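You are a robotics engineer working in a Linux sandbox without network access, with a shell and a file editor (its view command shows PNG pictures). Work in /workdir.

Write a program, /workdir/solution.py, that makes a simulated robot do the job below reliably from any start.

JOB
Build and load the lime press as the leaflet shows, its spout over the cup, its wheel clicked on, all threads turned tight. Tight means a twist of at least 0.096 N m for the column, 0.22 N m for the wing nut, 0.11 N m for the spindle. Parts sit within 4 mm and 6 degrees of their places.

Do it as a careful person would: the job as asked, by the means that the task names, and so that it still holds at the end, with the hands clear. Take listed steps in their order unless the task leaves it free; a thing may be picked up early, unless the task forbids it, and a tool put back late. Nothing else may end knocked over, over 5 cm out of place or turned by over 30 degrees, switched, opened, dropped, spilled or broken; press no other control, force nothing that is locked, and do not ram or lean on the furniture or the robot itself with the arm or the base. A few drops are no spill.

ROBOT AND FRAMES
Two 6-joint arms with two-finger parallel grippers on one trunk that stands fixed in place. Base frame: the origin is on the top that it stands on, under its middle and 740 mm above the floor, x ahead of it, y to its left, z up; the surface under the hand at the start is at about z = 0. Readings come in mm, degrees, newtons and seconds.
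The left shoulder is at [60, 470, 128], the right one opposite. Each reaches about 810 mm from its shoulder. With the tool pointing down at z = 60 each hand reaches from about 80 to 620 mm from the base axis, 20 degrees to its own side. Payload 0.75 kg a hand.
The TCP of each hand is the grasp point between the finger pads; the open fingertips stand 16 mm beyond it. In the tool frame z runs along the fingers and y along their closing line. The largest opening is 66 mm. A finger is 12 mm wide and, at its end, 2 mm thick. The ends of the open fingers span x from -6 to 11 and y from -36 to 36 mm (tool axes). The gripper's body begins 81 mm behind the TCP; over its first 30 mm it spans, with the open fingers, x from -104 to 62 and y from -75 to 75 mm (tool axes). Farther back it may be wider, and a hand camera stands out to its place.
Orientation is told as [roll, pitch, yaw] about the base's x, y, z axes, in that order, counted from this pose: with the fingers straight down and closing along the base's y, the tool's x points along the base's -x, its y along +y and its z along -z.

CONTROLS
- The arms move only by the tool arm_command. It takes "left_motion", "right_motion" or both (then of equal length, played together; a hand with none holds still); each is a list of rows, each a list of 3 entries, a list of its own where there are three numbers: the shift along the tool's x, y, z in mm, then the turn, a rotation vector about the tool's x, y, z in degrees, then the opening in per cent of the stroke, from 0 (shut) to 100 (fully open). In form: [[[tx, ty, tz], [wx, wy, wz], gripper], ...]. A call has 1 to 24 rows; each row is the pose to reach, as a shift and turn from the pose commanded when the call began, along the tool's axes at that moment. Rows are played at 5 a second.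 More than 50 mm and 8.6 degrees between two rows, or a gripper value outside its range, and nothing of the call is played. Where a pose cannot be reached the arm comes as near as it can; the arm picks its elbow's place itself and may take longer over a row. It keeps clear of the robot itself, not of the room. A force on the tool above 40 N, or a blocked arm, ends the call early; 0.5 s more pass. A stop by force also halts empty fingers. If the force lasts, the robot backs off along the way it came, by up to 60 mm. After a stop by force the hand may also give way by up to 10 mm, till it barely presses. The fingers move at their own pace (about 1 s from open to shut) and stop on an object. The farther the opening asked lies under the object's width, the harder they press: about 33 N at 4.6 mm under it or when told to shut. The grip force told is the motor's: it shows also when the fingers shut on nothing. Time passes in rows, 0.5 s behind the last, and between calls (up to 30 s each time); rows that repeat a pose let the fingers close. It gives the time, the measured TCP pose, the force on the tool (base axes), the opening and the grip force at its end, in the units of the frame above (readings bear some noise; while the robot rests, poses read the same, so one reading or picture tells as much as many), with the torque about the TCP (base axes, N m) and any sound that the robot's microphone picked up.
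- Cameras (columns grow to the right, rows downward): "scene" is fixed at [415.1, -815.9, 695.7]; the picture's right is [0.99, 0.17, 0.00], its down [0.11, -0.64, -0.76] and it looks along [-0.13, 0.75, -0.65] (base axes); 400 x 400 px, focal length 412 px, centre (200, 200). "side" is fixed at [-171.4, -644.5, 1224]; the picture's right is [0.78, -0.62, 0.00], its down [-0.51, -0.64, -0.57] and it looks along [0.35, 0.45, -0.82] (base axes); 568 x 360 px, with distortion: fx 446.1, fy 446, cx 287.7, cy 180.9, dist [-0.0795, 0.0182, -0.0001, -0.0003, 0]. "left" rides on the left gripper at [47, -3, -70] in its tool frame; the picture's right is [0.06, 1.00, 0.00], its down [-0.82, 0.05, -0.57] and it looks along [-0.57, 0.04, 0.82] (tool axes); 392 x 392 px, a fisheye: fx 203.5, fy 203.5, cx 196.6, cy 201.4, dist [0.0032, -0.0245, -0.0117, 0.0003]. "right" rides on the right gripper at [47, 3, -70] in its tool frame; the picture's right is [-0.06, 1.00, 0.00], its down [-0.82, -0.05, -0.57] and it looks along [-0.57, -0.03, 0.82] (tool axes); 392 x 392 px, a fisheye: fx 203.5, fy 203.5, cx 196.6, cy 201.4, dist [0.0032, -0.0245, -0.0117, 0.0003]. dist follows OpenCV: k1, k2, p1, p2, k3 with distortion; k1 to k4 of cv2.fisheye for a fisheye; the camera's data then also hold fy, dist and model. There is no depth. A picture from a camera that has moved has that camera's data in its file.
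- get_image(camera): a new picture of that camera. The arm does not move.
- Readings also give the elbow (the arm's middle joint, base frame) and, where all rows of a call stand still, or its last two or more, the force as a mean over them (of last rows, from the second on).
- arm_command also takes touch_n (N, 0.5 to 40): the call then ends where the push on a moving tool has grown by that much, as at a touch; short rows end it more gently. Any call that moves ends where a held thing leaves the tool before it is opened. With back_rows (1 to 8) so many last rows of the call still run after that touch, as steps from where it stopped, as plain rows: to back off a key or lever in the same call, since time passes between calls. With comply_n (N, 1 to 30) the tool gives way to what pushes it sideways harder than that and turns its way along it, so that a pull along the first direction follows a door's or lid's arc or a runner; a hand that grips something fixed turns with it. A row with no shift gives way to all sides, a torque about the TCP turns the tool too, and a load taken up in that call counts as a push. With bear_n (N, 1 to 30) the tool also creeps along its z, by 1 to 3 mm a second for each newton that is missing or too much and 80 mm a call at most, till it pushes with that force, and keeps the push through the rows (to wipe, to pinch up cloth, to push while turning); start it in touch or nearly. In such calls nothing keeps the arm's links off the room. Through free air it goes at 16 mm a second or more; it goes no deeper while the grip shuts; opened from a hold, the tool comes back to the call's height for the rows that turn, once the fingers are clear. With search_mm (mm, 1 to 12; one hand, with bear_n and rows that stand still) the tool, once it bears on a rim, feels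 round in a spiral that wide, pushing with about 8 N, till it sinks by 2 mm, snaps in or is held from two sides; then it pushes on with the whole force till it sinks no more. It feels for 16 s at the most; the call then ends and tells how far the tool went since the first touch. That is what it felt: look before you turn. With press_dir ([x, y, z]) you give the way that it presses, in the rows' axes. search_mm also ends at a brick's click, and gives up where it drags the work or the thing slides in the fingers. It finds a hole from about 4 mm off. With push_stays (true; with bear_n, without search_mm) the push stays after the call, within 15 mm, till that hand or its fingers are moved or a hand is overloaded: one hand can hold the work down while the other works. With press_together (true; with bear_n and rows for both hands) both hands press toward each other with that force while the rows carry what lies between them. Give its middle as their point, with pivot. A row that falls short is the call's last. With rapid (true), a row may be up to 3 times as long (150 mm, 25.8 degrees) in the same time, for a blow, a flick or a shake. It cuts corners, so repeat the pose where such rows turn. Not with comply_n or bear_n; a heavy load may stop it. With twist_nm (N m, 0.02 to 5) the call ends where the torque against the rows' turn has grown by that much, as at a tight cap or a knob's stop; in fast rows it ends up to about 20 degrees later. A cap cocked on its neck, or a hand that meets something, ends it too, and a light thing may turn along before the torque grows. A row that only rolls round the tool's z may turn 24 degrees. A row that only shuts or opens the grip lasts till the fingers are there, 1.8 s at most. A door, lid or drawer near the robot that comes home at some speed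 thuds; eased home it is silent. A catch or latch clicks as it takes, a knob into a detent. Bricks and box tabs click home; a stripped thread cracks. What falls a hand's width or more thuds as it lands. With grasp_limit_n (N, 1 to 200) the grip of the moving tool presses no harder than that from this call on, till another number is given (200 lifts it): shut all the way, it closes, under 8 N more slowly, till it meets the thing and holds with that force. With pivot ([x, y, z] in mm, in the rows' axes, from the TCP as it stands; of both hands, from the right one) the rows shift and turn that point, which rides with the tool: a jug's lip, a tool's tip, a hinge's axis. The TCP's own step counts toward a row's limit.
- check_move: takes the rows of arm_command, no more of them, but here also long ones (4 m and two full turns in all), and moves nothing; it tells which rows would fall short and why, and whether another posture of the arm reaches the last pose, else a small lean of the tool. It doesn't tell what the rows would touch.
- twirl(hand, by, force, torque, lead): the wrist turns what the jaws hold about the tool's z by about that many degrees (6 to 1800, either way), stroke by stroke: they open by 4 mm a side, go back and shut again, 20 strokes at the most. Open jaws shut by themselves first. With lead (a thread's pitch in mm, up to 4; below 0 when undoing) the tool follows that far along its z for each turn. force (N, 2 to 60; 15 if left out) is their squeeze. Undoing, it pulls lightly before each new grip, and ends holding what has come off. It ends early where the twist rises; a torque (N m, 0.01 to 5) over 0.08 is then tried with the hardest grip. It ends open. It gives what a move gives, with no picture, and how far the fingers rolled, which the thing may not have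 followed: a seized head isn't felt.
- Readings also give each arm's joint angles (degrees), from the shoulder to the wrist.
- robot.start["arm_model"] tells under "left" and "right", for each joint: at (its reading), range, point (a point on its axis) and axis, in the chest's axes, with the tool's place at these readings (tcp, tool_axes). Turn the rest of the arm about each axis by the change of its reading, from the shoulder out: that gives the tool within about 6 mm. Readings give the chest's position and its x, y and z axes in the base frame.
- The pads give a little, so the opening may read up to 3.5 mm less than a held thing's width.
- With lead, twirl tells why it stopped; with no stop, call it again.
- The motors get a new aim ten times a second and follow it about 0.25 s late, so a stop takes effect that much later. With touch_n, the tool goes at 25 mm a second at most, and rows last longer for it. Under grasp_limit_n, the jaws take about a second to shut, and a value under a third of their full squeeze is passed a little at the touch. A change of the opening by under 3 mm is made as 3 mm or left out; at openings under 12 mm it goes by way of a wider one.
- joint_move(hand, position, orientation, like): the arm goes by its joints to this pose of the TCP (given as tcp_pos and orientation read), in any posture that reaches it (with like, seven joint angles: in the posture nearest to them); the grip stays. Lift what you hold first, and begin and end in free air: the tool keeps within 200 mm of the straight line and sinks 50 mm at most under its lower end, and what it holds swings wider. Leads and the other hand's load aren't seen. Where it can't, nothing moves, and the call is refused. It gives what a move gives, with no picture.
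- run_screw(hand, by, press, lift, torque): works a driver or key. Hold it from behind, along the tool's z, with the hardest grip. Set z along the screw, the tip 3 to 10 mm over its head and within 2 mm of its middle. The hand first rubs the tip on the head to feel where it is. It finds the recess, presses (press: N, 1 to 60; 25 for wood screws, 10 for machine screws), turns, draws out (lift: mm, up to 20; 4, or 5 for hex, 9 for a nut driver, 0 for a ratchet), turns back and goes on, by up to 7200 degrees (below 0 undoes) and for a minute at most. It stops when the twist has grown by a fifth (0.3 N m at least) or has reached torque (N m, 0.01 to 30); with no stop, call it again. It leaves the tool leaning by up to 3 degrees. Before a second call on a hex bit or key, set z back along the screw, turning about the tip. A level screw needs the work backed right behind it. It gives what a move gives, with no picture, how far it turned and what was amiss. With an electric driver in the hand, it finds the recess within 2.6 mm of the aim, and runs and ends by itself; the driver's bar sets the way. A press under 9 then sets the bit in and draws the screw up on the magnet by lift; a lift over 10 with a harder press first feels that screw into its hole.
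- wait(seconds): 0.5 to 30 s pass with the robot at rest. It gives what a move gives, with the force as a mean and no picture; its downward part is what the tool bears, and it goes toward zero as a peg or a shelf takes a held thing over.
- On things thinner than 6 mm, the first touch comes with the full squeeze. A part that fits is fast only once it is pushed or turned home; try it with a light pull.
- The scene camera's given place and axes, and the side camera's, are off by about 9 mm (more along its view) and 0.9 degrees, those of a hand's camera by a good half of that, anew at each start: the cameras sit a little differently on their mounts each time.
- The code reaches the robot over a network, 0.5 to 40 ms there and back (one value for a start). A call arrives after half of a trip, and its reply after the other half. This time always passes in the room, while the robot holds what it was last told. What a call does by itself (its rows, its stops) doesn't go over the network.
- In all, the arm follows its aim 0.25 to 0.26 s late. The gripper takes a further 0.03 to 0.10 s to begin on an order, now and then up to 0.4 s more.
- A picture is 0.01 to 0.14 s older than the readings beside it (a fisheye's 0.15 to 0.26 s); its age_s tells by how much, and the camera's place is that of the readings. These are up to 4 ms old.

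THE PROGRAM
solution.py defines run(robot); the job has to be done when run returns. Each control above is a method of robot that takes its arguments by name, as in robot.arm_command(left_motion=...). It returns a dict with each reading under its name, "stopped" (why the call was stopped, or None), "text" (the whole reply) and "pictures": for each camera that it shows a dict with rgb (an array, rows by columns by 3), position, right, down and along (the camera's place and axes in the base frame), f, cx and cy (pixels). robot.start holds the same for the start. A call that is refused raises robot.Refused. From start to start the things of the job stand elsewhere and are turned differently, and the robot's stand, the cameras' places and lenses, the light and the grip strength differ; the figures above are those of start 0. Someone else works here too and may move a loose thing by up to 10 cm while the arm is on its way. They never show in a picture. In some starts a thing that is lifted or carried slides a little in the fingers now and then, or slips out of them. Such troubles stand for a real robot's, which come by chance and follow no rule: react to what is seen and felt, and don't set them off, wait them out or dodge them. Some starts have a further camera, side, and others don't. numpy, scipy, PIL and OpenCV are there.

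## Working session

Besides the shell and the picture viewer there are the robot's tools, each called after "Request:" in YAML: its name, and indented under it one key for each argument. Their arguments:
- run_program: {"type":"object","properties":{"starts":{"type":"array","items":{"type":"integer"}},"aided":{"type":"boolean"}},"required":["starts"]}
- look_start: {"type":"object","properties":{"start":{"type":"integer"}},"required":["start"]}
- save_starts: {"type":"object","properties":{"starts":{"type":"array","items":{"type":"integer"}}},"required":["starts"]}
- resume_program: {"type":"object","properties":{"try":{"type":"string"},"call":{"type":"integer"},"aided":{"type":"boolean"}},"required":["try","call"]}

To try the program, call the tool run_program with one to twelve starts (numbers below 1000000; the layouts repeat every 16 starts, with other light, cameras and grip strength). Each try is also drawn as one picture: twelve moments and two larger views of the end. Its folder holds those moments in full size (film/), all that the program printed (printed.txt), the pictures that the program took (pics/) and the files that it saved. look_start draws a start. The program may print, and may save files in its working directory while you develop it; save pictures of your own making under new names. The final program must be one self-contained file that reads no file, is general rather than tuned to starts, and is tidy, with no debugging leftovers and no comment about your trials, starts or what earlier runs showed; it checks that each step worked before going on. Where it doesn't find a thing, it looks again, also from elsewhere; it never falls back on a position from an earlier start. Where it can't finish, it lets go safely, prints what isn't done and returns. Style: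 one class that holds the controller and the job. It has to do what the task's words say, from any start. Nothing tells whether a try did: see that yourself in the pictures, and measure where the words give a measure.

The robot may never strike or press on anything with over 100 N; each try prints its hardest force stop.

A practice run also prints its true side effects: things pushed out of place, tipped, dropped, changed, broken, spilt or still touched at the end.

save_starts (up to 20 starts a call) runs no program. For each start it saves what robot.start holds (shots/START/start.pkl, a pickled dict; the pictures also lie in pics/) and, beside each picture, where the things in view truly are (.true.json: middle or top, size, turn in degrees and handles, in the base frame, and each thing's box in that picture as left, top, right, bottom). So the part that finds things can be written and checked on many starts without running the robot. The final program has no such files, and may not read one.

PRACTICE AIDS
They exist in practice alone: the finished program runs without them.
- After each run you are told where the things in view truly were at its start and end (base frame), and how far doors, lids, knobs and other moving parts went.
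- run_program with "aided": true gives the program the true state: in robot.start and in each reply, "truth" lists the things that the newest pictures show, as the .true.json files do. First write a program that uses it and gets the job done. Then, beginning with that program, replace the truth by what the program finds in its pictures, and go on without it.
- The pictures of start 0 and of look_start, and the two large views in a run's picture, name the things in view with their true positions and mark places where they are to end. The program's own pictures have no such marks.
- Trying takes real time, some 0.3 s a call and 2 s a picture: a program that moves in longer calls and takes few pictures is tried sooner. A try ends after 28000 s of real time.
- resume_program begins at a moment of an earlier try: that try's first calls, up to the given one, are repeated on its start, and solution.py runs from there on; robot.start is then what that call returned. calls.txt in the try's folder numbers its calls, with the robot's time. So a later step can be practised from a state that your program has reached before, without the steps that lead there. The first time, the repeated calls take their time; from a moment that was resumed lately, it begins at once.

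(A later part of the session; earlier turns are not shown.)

```bash
cd /workdir; cat src/o_stock.py src/p_hand.py
```

```text
    # ------------------------------------------------------------ finding the parts

    def take_stock(self, views):
        """Notes where the boards and all parts lie."""
        for kind, form, closing in (("board", BOARD, 4), ("tray", TRAY, 11)):
            patch = find_patch(views, form.cue, 10, closing, self.is_free)
            if patch is not None:
                guesses = [patch @ pose(rotation=turn(Z * yaw)) for yaw in (0, 90, 180, 270)]
                fits = [fit_part(form, guess, best_views(form, guess, views, 4), (10, 10, 0.3, 0.1, 0.1, 4),
                                 (12, 8, 4, 2.5), 0.25) for guess in guesses]
                self.boards[kind] = Data(frame=max(fits, key=lambda result: result.support).frame, shape=form)
        for kind in STOCK:
            part = Data(kind=kind, shape=SHAPES[kind], frame=None, seat=None, misses=[], failures=[], fallen=False, lost=False, retried=False)
            self.parts.append(part)
            part.frame = next(iter(self.spot(part, views)), None)

    def is_free(self, point, part=None):
        """Whether a loose part may lie here: not under the leaflet, within the press or within another part."""
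        x, y, _ = place(inverse(self.base()), point)
        others = self.placed([part]) + [(self.base(), BASE.solids[1:] if part and part.fallen else BASE.solids)]
        return (not (x > 186 and abs(y) < 212 + 35 * (x > 200)) and distance_to(others, point[None]) > 3
                and all(norm(point[:2] - arm.shoulder[:2]) > 105 for arm in self.arms.values())
                and point[0] > 70 and abs(point[1]) < 570
                and not (part and any(norm(point - miss) < 15 for miss in part.misses)))

    def spot(self, part, views):
        """The free places at which the views may show a part, the likeliest first."""
        if not views:
            return []
        form = part.shape
        known = self.placed([part]) + [(self.base(), (BASE.solids[1:] if part.fallen and form.cue != "red" else BASE.solids) + LEAFLET.solids)]
        if form.cue == "steel" and "board" in self.boards:
            known.append((self.boards["board"].frame, BOARD.solids))
        tilts = (form.lies,) if part.kind == "spindle" else (0, form.lies) if form.lies and (part.fallen or part.kind == "nut") else (0,)
        levels = (5, 20) if part.fallen else (20,) if part.kind == "washer" else (5,)
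        found = sightings(form, views, tilts, levels, lambda point: self.is_free(point, part), self.floors(), known)
        frames = [entry.frame for entry in found]
        if part.kind == "column" and "tray" in self.boards:
            stands = [pose(point) for point in place(self.boards["tray"].frame, COLUMN_PLACES)]
            frames = [frame for frame in stands if self.is_free(place(frame, form.middle), part)] + frames
        return frames

    # ------------------------------------------------------------ taking and carrying

    def room_at(self, arm, goal, obstacles, carried):
        """The room round the hand at a pose, or less than none where the arm cannot take that pose."""
        if reach_to_spare(arm.shoulder, goal) < 2:
            return -1.0
        return self.clearance(arm, joints_for(arm.shoulder, goal), obstacles, carried)

    def look_at(self, arm, part, earlier=(), farther=0):
        """Takes a close view of a part, from a direction unlike those of the earlier views."""
        target = place(part.frame, part.shape.middle)
        marks = place(part.frame, surface_points(part.shape.solids)[::3])
        azimuth, now = heading(target - arm.shoulder), self.joints(arm)
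        obstacles, others, fingers = self.obstacles(), self.obstacles([part]), self.carried_points(arm)
        options = []
        for roll, lean, distance in itertools.product(range(-90, 91, 15), (-15, 0, 15, 30, 45), (0, 35, 80, 150)):
            goal = self.viewpoint(target, azimuth + roll, lean, 135 + part.shape.height / 2 + farther + distance)
            eye = place(goal, arm.mount[:3, 3])
            alike = sum(max(0.0, 50 - angle(eye - target, view.camera[:3, 3] - target)) for view in earlier)
            effort = 0.1 * np.abs(joints_for(arm.shoulder, goal) - now).max()
            options.append((0.3 * distance + 0.3 * abs(lean - 15) + 0.05 * abs(roll) + alike + effort, eye, goal))
        ranked = []
        for cost, eye, goal in sorted(options, key=lambda option: option[0]):
            if len(ranked) > 2 and cost > ranked[2][0]:
                break
            if self.room_at(arm, goal, obstacles, fingers) > 18:
                ranked.append((cost + 100 * (1 - clear_sight(marks, eye, others).mean()), goal))
                ranked.sort(key=lambda option: option[0])
        for _, goal in ranked[:3]:
            with contextlib.suppress(Trouble):
                self.travel(arm, goal)
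                return self.look(arm)
        raise Trouble(f"the {arm.name} hand gets no view of the {part.kind}")

    def close_views(self, part, arm=None, farther=0):
        """Two views of the place where a part is thought to be; none if the hand cannot get there."""
        arm, views = arm or self.nearest_arm(part.frame[:3, 3]), []
        with contextlib.suppress(Trouble):
            for _ in range(2):
                views.append(self.look_at(arm, part, views, farther))
        return views

    def locate(self, part, arm=None):
        """Measures a loose part in two close views; where it is not there, looks for it nearby, then all over."""
        places, tried = [] if part.frame is None else [part.frame], []
        if part.lost and places:
            places = self.spot(part, self.close_views(part, farther=110))[:2]
        for shift in (0, -10, 10, None):
            part.misses = []
            while places and len(part.misses) < 4:
                part.frame = places.pop(0)
                views = self.close_views(part, arm)
                if views and self.measure(part, views):
                    part.misses, part.lost = [], False
                    return views
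                part.misses.append(place(part.frame, part.shape.middle))
                arm = None
                for part.frame in self.spot(part, views)[:2]:
                    if self.measure(part, views):
                        places.insert(0, part.frame)
                        break
            tried += part.misses
            part.frame, part.misses = None, []
            if shift is not None:
                places = self.spot(part, self.look_round(shift))
                places.sort(key=lambda frame: sum(norm(place(frame, part.shape.middle) - miss) < 15 for miss in tried) > 1)
        raise Trouble(f"the {part.kind} is not to be found")

    def nearest_arm(self, point):
        return min(self.arms.values(), key=lambda arm: norm(arm.shoulder - point))

    def measure(self, part, views):
        """Takes the pose of a part from close views, if they show it near where it is thought to be."""
        result = rest_near(part.shape, part.frame, views, self.floors(), self.obstacles([part]))
        colour = colour_match(part.shape, result.frame, views)
        DEBUG and print("  measure", part.kind, place(result.frame, part.shape.middle), result.frame[:3, 2].round(2).tolist(), "support %.2f colour %.2f" % (result.support, colour))
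        twins = [other.frame for other in self.parts if other.kind == part.kind and other is not part and other.frame is not None]
        poor = result.support < (0.35 if part.shape.rests else 0.42) or colour < 0.3
        if poor or any(norm(place(twin - result.frame, part.shape.middle)) < 9 for twin in twins):
            return False
        part.frame = result.frame
        return True

    def strain(self, arm, tool, widths, uprights, slack=0.0):
        """What speaks against a pose of the hand: little room, little reach or a twisted wrist."""
        spare = reach_to_spare(arm.shoulder, tool)
        if spare + slack < 2:
            return np.inf
        q = joints_for(arm.shoulder, tool)
        fingers = distance_to(uprights, place(tool, np.vstack([finger_points(width) for width in widths])))
        hand = self.clearance(arm, q, uprights + self.floors(), np.zeros((0, 3))) if fingers + slack > 0.8 else -np.inf
        if hand + slack < 5:
            return np.inf
        return (3 * max(0.0, 6 - fingers) + max(0.0, 20 - hand) + 0.5 * max(0.0, 20 - spare) + 0.04 * abs(q[5])
                + 0.06 * abs(q[3]))

    def floors(self):
        """The table, the boards and the base's plate."""
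        return [(np.eye(4), [TABLE])] + [(frame, solids[:1]) for frame, solids in self.furniture()]

    def uprights(self, without):
        """All that stands on the floors, but for one part."""
        return [(frame, solids[1:]) for frame, solids in self.furniture()] + self.placed([without])

    def floor_under(self, point):
        """The height of the floor at a point."""
        return max(height for height in (0, 10, PLATE_TOP) if distance_to(self.floors(), np.array([[*point[:2], height - 1]])) < 0)

    def off_floor(self, tool, grip, floors):
        """The tool pose drawn back just so far that the fingertips clear the floor, or None if that is too far."""
        tips = np.vstack([finger_points(width) for width in (grip.opening, grip.width)])
        for back in np.arange(0, max(2.5, 0.7 * grip.depth), 0.8):
            drawn = tool @ pose(-Z * back)
            if distance_to(floors, place(drawn, tips)) > 0.6:
                return drawn, back
        return None, np.inf

    def plan(self, part, goals, lift):
        """The best hand and grip to take a part from where it lies to one of the goals, or None."""
        uprights, plans = self.uprights(part), []
        lowest = place(part.frame, surface_points(part.shape.solids))[:, 2].min()
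        sunk = np.clip(lowest - self.floor_under(place(part.frame, part.shape.middle)), -5, 0)
        floors = [(moved(frame, Z * sunk), solids) for frame, solids in self.floors()]
        for arm in self.arms.values():
            ends = {}
            for grip in GRIPS[part.kind]:
                tool = part.frame @ grip.tool
                if tool[2, 2] > -0.55 or abs(tool[2, 1]) > 0.42 or reach_to_spare(arm.shoulder, tool) < 2:
                    continue
                tool, back = self.off_floor(tool, grip, floors)
                if tool is None or min(reach_to_spare(arm.shoulder, each) for each in self.way_out(tool, grip)) < 0:
                    continue
                key = (grip.lean, grip.width) if len(goals) > 2 else id(grip)
                if key not in ends:
                    ends[key] = min(self.end_strain(arm, goal @ grip.tool, grip, lift, uprights) for goal in goals)
                cost = ends[key] + grip.cost + 4 * back * (not grip.low) + 40 * abs(tool[2, 1]) * (abs(grip.lean) > 45)
                cost += 12 * sum(arm is other and angle(grip.tool[:3, 2], failed.tool[:3, 2]) < 12 for other, failed in part.failures)
                if cost < np.inf:
                    cost += self.strain(arm, tool, (grip.opening, grip.width), uprights)
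                    plans.append(Data(arm=arm, grip=grip, tool=tool, hold=inverse(tool) @ part.frame, cost=cost,
                                      touch=grip.low and back > 0))
        for plan in sorted((plan for plan in plans if plan.cost < np.inf), key=lambda plan: plan.cost)[:30]:
            if all(self.allowed(plan.arm, tool) for tool in (plan.tool, *self.way_out(plan.tool, plan.grip))):
                return plan
        return None

    def way_out(self, tool, grip):
        """The poses in front of a grip and above it."""
        return tool @ pose(-Z * (22 + PAD[2] - place(inverse(grip.tool), grip.point)[2])), moved(tool, Z * 14)

    def end_strain(self, arm, tool, grip, lift, uprights, slack=0.0):
        """What speaks against setting a load down in this pose of the hand, coming from lift above it."""
        spare = min(reach_to_spare(arm.shoulder, each) for each in (moved(tool, Z * lift), tool @ pose(-Z * 20)))
        if spare + slack < 1 or abs(tool[2, 1]) > 0.45 or tool[2, 2] > 0.05 + 0.03 * slack:
            return np.inf
        return self.strain(arm, moved(tool, Z * 2), [grip.width + 4], uprights, slack) + 5 * max(0.0, 1 - spare)

    def settle(self, arm, goal, tolerance=0.8, pace=4.0):
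        """Brings the tool to a pose and corrects what the joints' friction leaves over."""
        for _ in range(4):
            self.slide(arm, goal, pace)
            error = difference(self.tool(arm), goal)
            if norm(error[:2]) < tolerance and abs(error[2]) < 1.8 * tolerance:
                break

    def pick(self, part, goals, lift):
        """Takes up a part in such a way that it can be set down at one of the goals; lays it anew if need be."""
        for _ in range(3):
            views = self.locate(part)
            plan = self.plan(part, goals, lift)
            if plan:
                return self.grasp(part, plan, views)
            self.lay_anew(part, views, goals, lift)
        raise Trouble(f"no hand can take the {part.kind} to its place")

    def grasp(self, part, plan, views):
        """Closes in on a part, takes a last look, grips it and lifts it clear."""
        arm, grip, planned = plan.arm, plan.grip, part.frame
        DEBUG and print("  plan", part.kind, plan.arm.name, "lean", plan.grip.lean, "w", plan.grip.width, "cost %.0f" % plan.cost)
        if arm is not views[0].arm:
            views = self.locate(part, arm)
            shift = place(part.frame - planned, part.shape.middle)
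            if norm(shift) > 15 or angle(part.frame[:3, 2], planned[:3, 2]) > 8:
                raise Trouble(f"the {part.kind} has been moved")
            if not part.shape.period or norm(difference(part.frame, planned)[3:]) > 10:
                part.frame = moved(planned, shift)
        self.travel(arm, self.way_out(part.frame @ inverse(plan.hold), grip)[0])
        views, hiding = views + [self.look(arm)], self.obstacles([part])
        result = fit_part(part.shape, part.frame, views, (2, 2, 2, 1, 1, 2), (4, 2.5, 2), hiding=hiding)
        last = fit_part(part.shape, result.frame, views[-1:], (1, 1, 1, 0.5, 0.5, 1), (2.5, 2), hiding=hiding)
        DEBUG and print("  last look %.2f %.2f" % (result.support, last.support), difference(result.frame, part.frame), difference(last.frame, result.frame))
        if last.support < (0.15 if part.shape.rests else 0.25):
            part.failures.append((arm, grip))
            raise Trouble(f"the {part.kind} is not where it was seen")
        part.frame = last.frame
        goal = part.frame @ inverse(plan.hold)
        arm.opening = grip.opening
        self.slide(arm, goal @ pose(-Z * (norm(self.tool(arm)[:3, 3] - goal[:3, 3]) - 16)), 8)
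        self.slide(arm, goal @ pose(-Z * 5), 8)
        self.settle(arm, goal, 1.0)
        if plan.touch:
            self.slide(arm, moved(goal, -Z * 3), 3)
        before = self.tool(arm)
        if (before - goal)[2, 3] < 4:
            self.grip(arm, 0, grasp_limit_n=grip.squeeze)
        DEBUG and print("  grasp", difference(before, goal), "w", self.width(arm), "f", self.reply[arm.name + "_grip_force"], self.reply[arm.name + "_ft_force"])
        if not -4 < self.width(arm) - grip.width < 3:
            self.let_go(arm, grip.opening)
            part.failures.append((arm, grip))
            raise Trouble(f"the {part.kind} is not in the fingers")
        found = inverse(before) @ part.frame
        arm.load, arm.grip, part.seat, part.source = part, grip, None, part.frame
        arm.hold = swung(plan.hold, place(plan.hold, grip.point), Y * difference(found, plan.hold)[4])
        arm.hold = moved(arm.hold, place(found - arm.hold, grip.point) * [1, 0, 1])
        tool, points, obstacles = self.tool(arm), self.carried_points(arm), self.obstacles([part])
        rise = next((rise for rise in range(14, 80, 6) if distance_to(obstacles, place(tool, points) + Z * rise) > 4), 14)
        self.slide(arm, moved(tool, Z * rise), 10)
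        return arm

    def let_go(self, arm, opening, back=25):
        """Opens the fingers and draws them back."""
        if arm.load:
            arm.load.frame = self.tool(arm) @ arm.hold
        arm.load = arm.hold = None
        self.grip(arm, opening, grasp_limit_n=200)
        self.slide(arm, self.tool(arm) @ pose(-Z * back), 12)

    def put_down(self, arm, frame):
        """Sets the load down where it can rest."""
        self.travel(arm, self.hold_at(arm, frame, 24), pace=36)
        self.slide(arm, self.hold_at(arm, frame, 6), 6)
        self.settle(arm, self.hold_at(arm, frame, 0.5), 1.2)
        self.let_go(arm, min(arm.grip.opening, arm.grip.width + 10))
        self.grip(arm, OPEN)

    def open_places(self, part, arm):
        """Points on the table or a board with room all round, those handiest for the arm first."""
        obstacles, places = self.uprights(part) + [(self.base(), BASE.solids)], []
        reach = max(norm(corner - part.shape.middle) for body in part.shape.solids for corner in body.corners)
        for azimuth, radius in itertools.product(range(-15, 70, 5), range(250, 440, 20)):
            point = self.facing(arm, azimuth, radius, 10)[:3, 3]
            levels = {self.floor_under(each) for each in circle(min(reach, 50) + 12, 0, point[:2], 12)}
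            room = distance_to(obstacles, circle(reach, 15, point[:2], 16))
            if len(levels) == 1 and room > 10 and abs(point[1]) < 500 and self.is_free(point + Z * 8, part):
                places.append((room - 0.1 * abs(radius - 340), np.r_[point[:2], levels.pop()]))
        return [point for _, point in sorted(places, key=lambda entry: -entry[0])]

    def lay_anew(self, part, views, goals, lift):
        """Moves a part that no hand can take to its goals to a place from which one can."""
        source, arm, options = part.frame, views[0].arm, []
        for point, swing in itertools.product(self.open_places(part, arm)[:12:4], (0, 45, -45, 90, -90, 180)):
            part.frame = laid(part.shape, source, point, heading(point - arm.shoulder) + swing)
            onward = self.plan(part, goals, lift)
            options.append((onward.cost if onward else np.inf, part.frame))
        part.frame = source
        for _, goal in sorted(options, key=lambda option: option[0]):
            plan = self.plan(part, [goal], 24)
            if plan:
                return self.put_down(self.grasp(part, plan, views), goal)
        raise Trouble(f"no hand can take the {part.kind}")

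    def check_hold(self, arm, view):
        """Sees how the load lies in the fingers."""
        part, tool = arm.load, self.tool(arm)
        axes = np.kron(np.eye(2), tool[:3, :3])
        lever = np.eye(6)
        lever[:3, 3:] = np.cross(np.eye(3), arm.hold[:3, :3] @ (part.shape.middle - arm.grip.point)).T * np.pi / 180
        doubt = axes @ lever @ np.diag([1.5, 0.5, 2] + ([2, 4, 2] if part.kind == "nut" else [0.7, 2, 0.7])) ** 2 @ lever.T @ axes.T
        doubt[5, 5] += 2.5 ** 2 * (part.shape.period == 360)
        result = fit_part(part.shape, tool @ arm.hold, [view], doubt, (8, 5, 3, 2))
        DEBUG and print("  hold %.2f" % result.support, result.count, difference(inverse(tool) @ result.frame, arm.hold))
        if result.support > 0.4:
            arm.hold = inverse(tool) @ result.frame
        return result.support
```

```bash
cd /workdir; cat src/q_set.py src/r_turn.py
```

```text
    # ------------------------------------------------------------ setting parts in their places

    def in_view(self, without):
        """The parts as they may hide others from a camera, those in the hands included."""
        for arm in self.arms.values():
            if arm.load:
                arm.load.frame = self.tool(arm) @ arm.hold
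        return self.placed([without])

    def sight_base(self, view):
        """Takes up where the base stands now; the hands may have nudged it."""
        self.doubt[24:, 24:] += np.diag([0.8, 0.8, 0.3]) ** 2
        before = self.base()
        seen = self.learn_from_base(view, (8, 5, 3, 2.5), self.in_view(None))
        view.arm.local = view.local
        DEBUG and (not seen or norm(difference(self.base(), before)) > 0.7) and print("  base", seen, difference(self.base(), before)[[0, 1, 5]])
        return seen

    def sight_part(self, part, views, doubt=1.5):
        """Takes up where a part that is in the press stands now."""
        result = fit_part(part.shape, part.frame, views, (doubt, doubt, 0.3, 0.1, 0.1, 1), (5, 3, 2), hiding=self.in_view(part))
        DEBUG and print("  sight", part.kind, "%.2f" % result.support, result.count, difference(result.frame, part.frame)[[0, 1, 2, 5]])
        if result.support > 0.35 and result.count > 15:
            part.frame, part.seat = result.frame, inverse(self.base()) @ result.frame
        return result.support

    def sight_site(self, arm, site):
        """Takes a look at a site; tells whether it is where it should be, or None if too little of it shows."""
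        view = self.look(arm)
        seen = self.sight_base(view)
        if arm.load:
            self.check_hold(arm, view)
        return (site.on and self.sight_part(site.on, [view]) > 0.35) or seen

    def goal(self, site):
        return (site.on.frame if site.on else self.base()) @ site.at

    def turns_of(self, part):
        period = 15 if part.kind == "nut" else part.shape.period or 15
        return [pose(rotation=turn(Z * yaw)) for yaw in range(0, 360, period)]

    def height(self, arm, goal):
        """How far the load is above a goal."""
        return place(self.tool(arm) @ arm.hold, arm.grip.point * [1, 1, 0])[2] - goal[2, 3]

    def hold_at(self, arm, goal, height, shift=np.zeros(3)):
        return moved(goal, shift + Z * height) @ inverse(arm.hold)

    def hover(self, arm, site):
        """Brings the load over its site and takes a look at both; gives its goal, turned as the hand likes it."""
        part, lift = arm.load, site.entry + 12
        for attempt in range(3):
            uprights, before, spins = self.uprights(part), arm.hold, self.turns_of(part)
            strains = [self.end_strain(arm, self.hold_at(arm, self.goal(site) @ spin, site.release), arm.grip,
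                                       lift - site.release, uprights, slack=4) for spin in spins]
            if min(strains) == np.inf:
                raise Trouble(f"the {part.kind} lies badly in the fingers")
            spin = spins[np.argmin(strains)]
            self.travel(arm, self.hold_at(arm, self.goal(site) @ spin, lift), pace=36)
            if self.sight_site(arm, site) is False and attempt == 0:
                self.find_base_again(arm)
            elif norm(difference(arm.hold, before)[3:]) < 6:
                break
        return self.goal(site) @ spin

    def press_to(self, arm, goal, height, shift=np.zeros(3)):
        """Lowers the load towards a height; gives the height that it gets to."""
        start = self.height(arm, goal)
        heights = list(np.linspace(start, height, int(abs(start - height) / 3) + 2)[1:]) + [height]
        self.run_joints(arm, [joints_for(arm.shoulder, self.hold_at(arm, goal, h, shift)) for h in heights], contact=True)
        return self.height(arm, goal)

    def poke(self, arm, goal, site, shift):
        """Lowers the load onto its seat from just above; gives the height at which it comes to rest."""
        self.slide(arm, self.hold_at(arm, goal, site.entry + 7, shift), 5)
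        self.settle(arm, self.hold_at(arm, goal, site.entry + 3, shift), max(0.6, site.step / 2.5))
        error = (self.tool(arm) @ arm.hold)[:3, 3] - goal[:3, 3]
        if norm((error - shift)[:2]) > 5:
            raise Trouble(f"the {arm.load.kind} cannot be brought over its place")
        reached = self.press_to(arm, goal, max(site.entry - 6, -2.5), shift)
        if site.entry - 3 < reached < site.entry + 2 and (self.reply[arm.name + "_ft_force"][2] < 6 or site.push > 9):
            reached = self.press_to(arm, goal, max(site.entry - site.push, -site.push / 2), shift)
        DEBUG and print("  poke", shift[:2], "at", error, "reached %.1f of entry %.1f" % (reached, site.entry), self.reply[arm.name + "_ft_force"])
        return reached

    def feed(self, arm, goal, site):
        """Pokes the load at its seat, in widening rings, until it sinks past the entry; gives the shift that fits."""
        entry = site.entry
        if site.sink < 3:
            entry = self.poke(arm, goal, site, unit(self.tool(arm)[:3, 1] * [1, 1, 0]) * 6)
        rings = [ring * site.step * turn(Z * (at + 30 * ring)) @ X for ring in (1, 2) for at in range(0, 360, 60 // ring)]
        for shift in [np.zeros(3)] + rings[:6 if not arm.load.retried else 18]:
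            if self.poke(arm, goal, site, shift) < entry - site.sink:
                return shift
        self.slide(arm, self.hold_at(arm, goal, site.entry + 12), 5)
        raise Trouble(f"the {arm.load.kind} does not go into its place")

    def fetch(self, part, site):
        """The arm that holds the part, ready for its site; takes it up if none does."""
        for arm in self.arms.values():
            if arm.load is part:
                return arm
        goal = moved(self.goal(site), Z * site.release)
        return self.pick(part, [goal @ spin for spin in self.turns_of(part)], site.entry + 12 - site.release)

    def set_in(self, part, site, gap=9):
        """Fetches a part, lowers it onto its seat and lets go of it; gives the arm."""
        arm = self.fetch(part, site)
        goal = self.hover(arm, site)
        if site.release >= site.entry:
            self.settle(arm, self.hold_at(arm, goal, site.entry + 3))
            self.settle(arm, self.hold_at(arm, goal, site.release))
        else:
            shift = self.feed(arm, goal, site)
            if self.height(arm, goal) > site.release + 1 and site.sink >= 3:
                self.press_to(arm, goal, site.release, shift)
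        DEBUG and print("  down to", (self.tool(arm) @ arm.hold - goal)[:3, 3], self.reply[arm.name + "_ft_force"])
        self.let_go(arm, min(arm.grip.opening, arm.grip.width + gap))
        self.seat(part, goal)
        return arm

    def seat(self, part, frame):
        part.frame, part.seat = frame, inverse(self.base()) @ frame

    def two_views(self, arm, part):
        views = [self.look(arm)]
        self.sight_base(views[0])
        views.append(self.look_at(arm, part, views))
        self.sight_base(views[1])
        return [self.aligned(view) for view in views]

    def inspect(self, part, views, slack=3.8):
        """Checks that a part rests on its seat; it counts as loose again if it is seen to lie otherwise."""
        form, hiding = part.shape, self.in_view(part)
        seated = refit(form, [part.frame], views, (slack + 1, slack + 1, 1), 0.4, hiding)
        if form.period == 360:
            seated = aim_spout(form, seated.frame, views, hiding)
        loose = refit(form, [part.frame], views, (7.5, 7.5, 12), 4, hiding)
        found = loose if 0.85 * loose.support > seated.support else seated
        error = difference(found.frame, part.frame)
        DEBUG and print("  inspect", part.kind, "%.2f %.2f" % (seated.support, loose.support), error, (inverse(self.base()) @ found.frame)[:3, 3])
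        askew = norm(error[3:5]) > (25 if part.kind == "lime" else 5) or (form.period == 360 and abs(error[5]) > 4)
        if found.support < 0.25 or norm(error[:2]) > slack or abs(error[2]) > (14 if part.kind == "lime" else 3.5) or askew:
            part.frame, part.seat, part.fallen = found.frame, None, True
            raise Trouble(f"the {part.kind} does not sit in its place")
        self.seat(part, nudged(part.frame, error * [1, 1, 0, 0, 0, 1]))

    def stack(self, part, site):
        """Sets a part in its place and sees that it sits there."""
        if part.seat is None:
            self.grip(self.set_in(part, site, 4.5 if part.kind == "lime" else 9), OPEN)
        arm = self.busy or self.nearest_arm(part.frame[:3, 3])
        self.inspect(part, self.two_views(arm, part), 8 if part.kind == "lime" else 3.8)

    # ------------------------------------------------------------ turning threads

    def over(self, arm, point, depth, roll):
        """The most upright tool pose that has a point between the pads, with the wrist at this roll."""
        azimuth = heading(point - arm.shoulder)
        for lean in np.arange(0, 40, 0.5):
            axes = tool_axes(azimuth, lean)
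            tool = pose(point - axes[:, 2] * (PAD[2] - depth), axes)
            if norm(tool[:3, 3] - HAND_LENGTH * tool[:3, 2] - arm.shoulder) < 599:
                break
        return tool @ pose(rotation=turn(Z * roll))

    def twist(self, arm):
        """The torque that the wrist exerts clockwise."""
        return -float(self.read_pose(arm.name)[:3, 2] @ self.reply[arm.name + "_moment"])

    def wrist(self, arm):
        return self.read_joints(arm)[5]

    def roll(self, arm, by, pace=23.0, **options):
        """Rolls the wrist; gives how far it has gone."""
        start = self.wrist(arm)
        steps = np.linspace(0, by, int(abs(by) / pace) + 2)[1:]
        self.send(arm, [pose(rotation=turn(Z * step)) for step in steps], **options)
        return self.wrist(arm) - start

    def round_thread(self, arm, part, site, roll, rise=0.0):
        """The tool pose with the fingers round a threaded part, or that far above."""
        thread, point = THREADS[part.kind], self.goal(site)[:3, 3]
        return self.over(arm, np.r_[point[:2], part.frame[2, 3] + thread.height + rise], thread.depth, roll)

    def wrist_friction(self, arm):
        """The torque that it takes to roll the empty hand."""
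        self.roll(arm, -20)
        readings = []
        for _ in range(4):
            self.roll(arm, 5)
            readings.append(self.twist(arm))
        return float(np.clip(np.median(readings), 0.02, 0.2))

    def fasten(self, part, site):
        """Sets a threaded part on its thread and turns it down until it is tight."""
        thread = THREADS[part.kind]
        if part.seat is None:
            self.set_in(part, site)
            self.seat(part, moved(part.frame, Z * site.release))
        point = place(part.frame, Z * thread.height)
        arm, start = self.nearest_arm(point), -90.0
        if part.kind == "nut":
            start = wrap(heading(point - arm.shoulder) - heading(part.frame[:3, 0]) + 50, 180) - 50
        clear = part.shape.height - thread.height + thread.depth + 10
        self.travel(arm, self.round_thread(arm, part, site, start, clear), pace=36)
        self.grip(arm, thread.opening, grasp_limit_n=thread.squeeze)
        friction = self.wrist_friction(arm)
        self.sight_site(arm, site)
        self.slide(arm, self.round_thread(arm, part, site, start, clear / 2), 8)
        self.settle(arm, self.round_thread(arm, part, site, start))
        DEBUG and print("  wind", part.kind, arm.name, "lean %.1f" % angle(self.tool(arm)[:3, 2], -Z), "start %.0f friction %.2f" % (start, friction))
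        try:
            self.wind(arm, part, site, friction)
        finally:
            self.grip(arm, thread.opening, grasp_limit_n=200)
            self.slide(arm, self.round_thread(arm, part, site, self.wrist(arm), clear), 12)
            self.grip(arm, OPEN)

    def wind(self, arm, part, site, friction):
        """Turns a part down its thread, half a turn a stroke, and tightens it at the end."""
        thread, total = THREADS[part.kind], 0.0
        for stroke in range(thread.strokes):
            before = self.tool(arm)
            self.grip(arm, 0, grasp_limit_n=thread.squeeze)
            width, pulled = self.width(arm), difference(self.tool(arm), before)
            if width < thread.width - 4.5:
                part.seat, part.fallen = None, True
                raise Trouble(f"the {part.kind} is not on its thread")
            gone = self.roll(arm, min(180.0, 160 - self.wrist(arm)), twist_nm=thread.notice)
            total += gone
            self.seat(part, moved(part.frame, -Z * min(thread.pitch * gone / 360, part.frame[2, 3] - self.goal(site)[2, 3])))
            DEBUG and print("  stroke %d w %.1f pull" % (stroke, width), pulled[:3], "gone %.0f total %.0f M %.2f w %.1f" % (gone, total, self.twist(arm), self.width(arm)), difference(self.tool(arm), before)[:3], near_truth(self, part))
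            overdue = thread.pitch * total / 360 > 1.15 * site.release
            if (self.reply["stopped"] or overdue) and self.tighten(arm, part, site, friction):
                return self.seat(part, moved(part.frame, Z * (self.goal(site) - part.frame)[2, 3]))
            start = -90.0 if part.kind != "nut" else wrap(self.wrist(arm) + 70, 180) - 70
            self.regrip(arm, part, site, start, look=stroke % 2)
        raise Trouble(f"the {part.kind} does not get tight")

    def regrip(self, arm, part, site, roll, look=False):
        """Opens the fingers, rolls them back and centres them anew round the part."""
        self.grip(arm, THREADS[part.kind].opening)
        self.roll(arm, roll - self.wrist(arm))
        if look:
            self.sight_site(arm, site)
        goal = self.round_thread(arm, part, site, roll)
        error = difference(self.tool(arm), goal)
        if norm(error[:2]) > 1.0 or abs(error[2]) > 2.0:
            self.settle(arm, goal)

    def tighten(self, arm, part, site, friction):
        """Turns on in small steps with the full squeeze; tells whether the thread holds the wanted torque.

        The fingers slip on a round part before its thread can come to harm; a nut is turned by its wings.
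        """
        winged, tight = part.kind == "nut", THREADS[part.kind].tight
        if not winged or self.wrist(arm) > 45:
            self.regrip(arm, part, site, self.wrist(arm) - 180 if winged else -25.0)
        self.grip(arm, 0, grasp_limit_n=200)
        torques = []
        while self.wrist(arm) < 160 and len(torques) < (28 if winged else 10):
            self.roll(arm, 4 if winged else 5)
            torques.append(self.twist(arm) - friction)
            held = torques[-1] > tight if winged else len(torques) > 4 and np.median(torques[-4:]) > tight
            if held or (len(torques) > 5 and max(torques[-5:]) < 0.07):
                break
        DEBUG and print("  tighten", np.array(torques).round(2).tolist(), "w", self.width(arm), near_truth(self, part))
        return bool(torques) and held

    # ------------------------------------------------------------ the wheel

    def click_on(self, wheel, site):
        """Sets the wheel on the spindle's peg and presses on it with the fingertips until it clicks."""
        if wheel.seat is None:
            self.clicked = False
            self.grip(self.set_in(wheel, site), OPEN)
        top = place(self.goal(site), Z * (wheel.shape.height + site.release))
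        arm = self.nearest_arm(top)
        if not self.clicked:
            self.travel(arm, self.over(arm, top + Z * 22, 0, 0), pace=36)
            self.sight_site(arm, site)
            top[:2] = self.goal(site)[:2, 3]
            self.grip(arm, 0, grasp_limit_n=200)
            self.settle(arm, self.over(arm, top + Z * 3, 0, 0), 1.2)
            for force in (8, 14, 20, 25, 30, 30):
                self.send(arm, [np.eye(4)] * 6, bear_n=force, press_dir=(-self.tool(arm)[2, :3]).tolist())
                off = place(self.tool(arm), Z * PAD[2]) - top
                DEBUG and print("  press", force, off, self.reply[arm.name + "_ft_force"], self.clicked, near_truth(self, wheel))
                if self.clicked or norm(off[:2]) > 12 or off[2] < -10:
                    break
            self.slide(arm, moved(self.tool(arm), Z * 12), 6)
            self.slide(arm, self.over(arm, top + Z * 30, 0, 0), 10)
            self.grip(arm, OPEN)
        if not self.clicked:
            self.inspect(wheel, self.two_views(self.busy, wheel))
            raise Trouble("the wheel has not clicked on")
```

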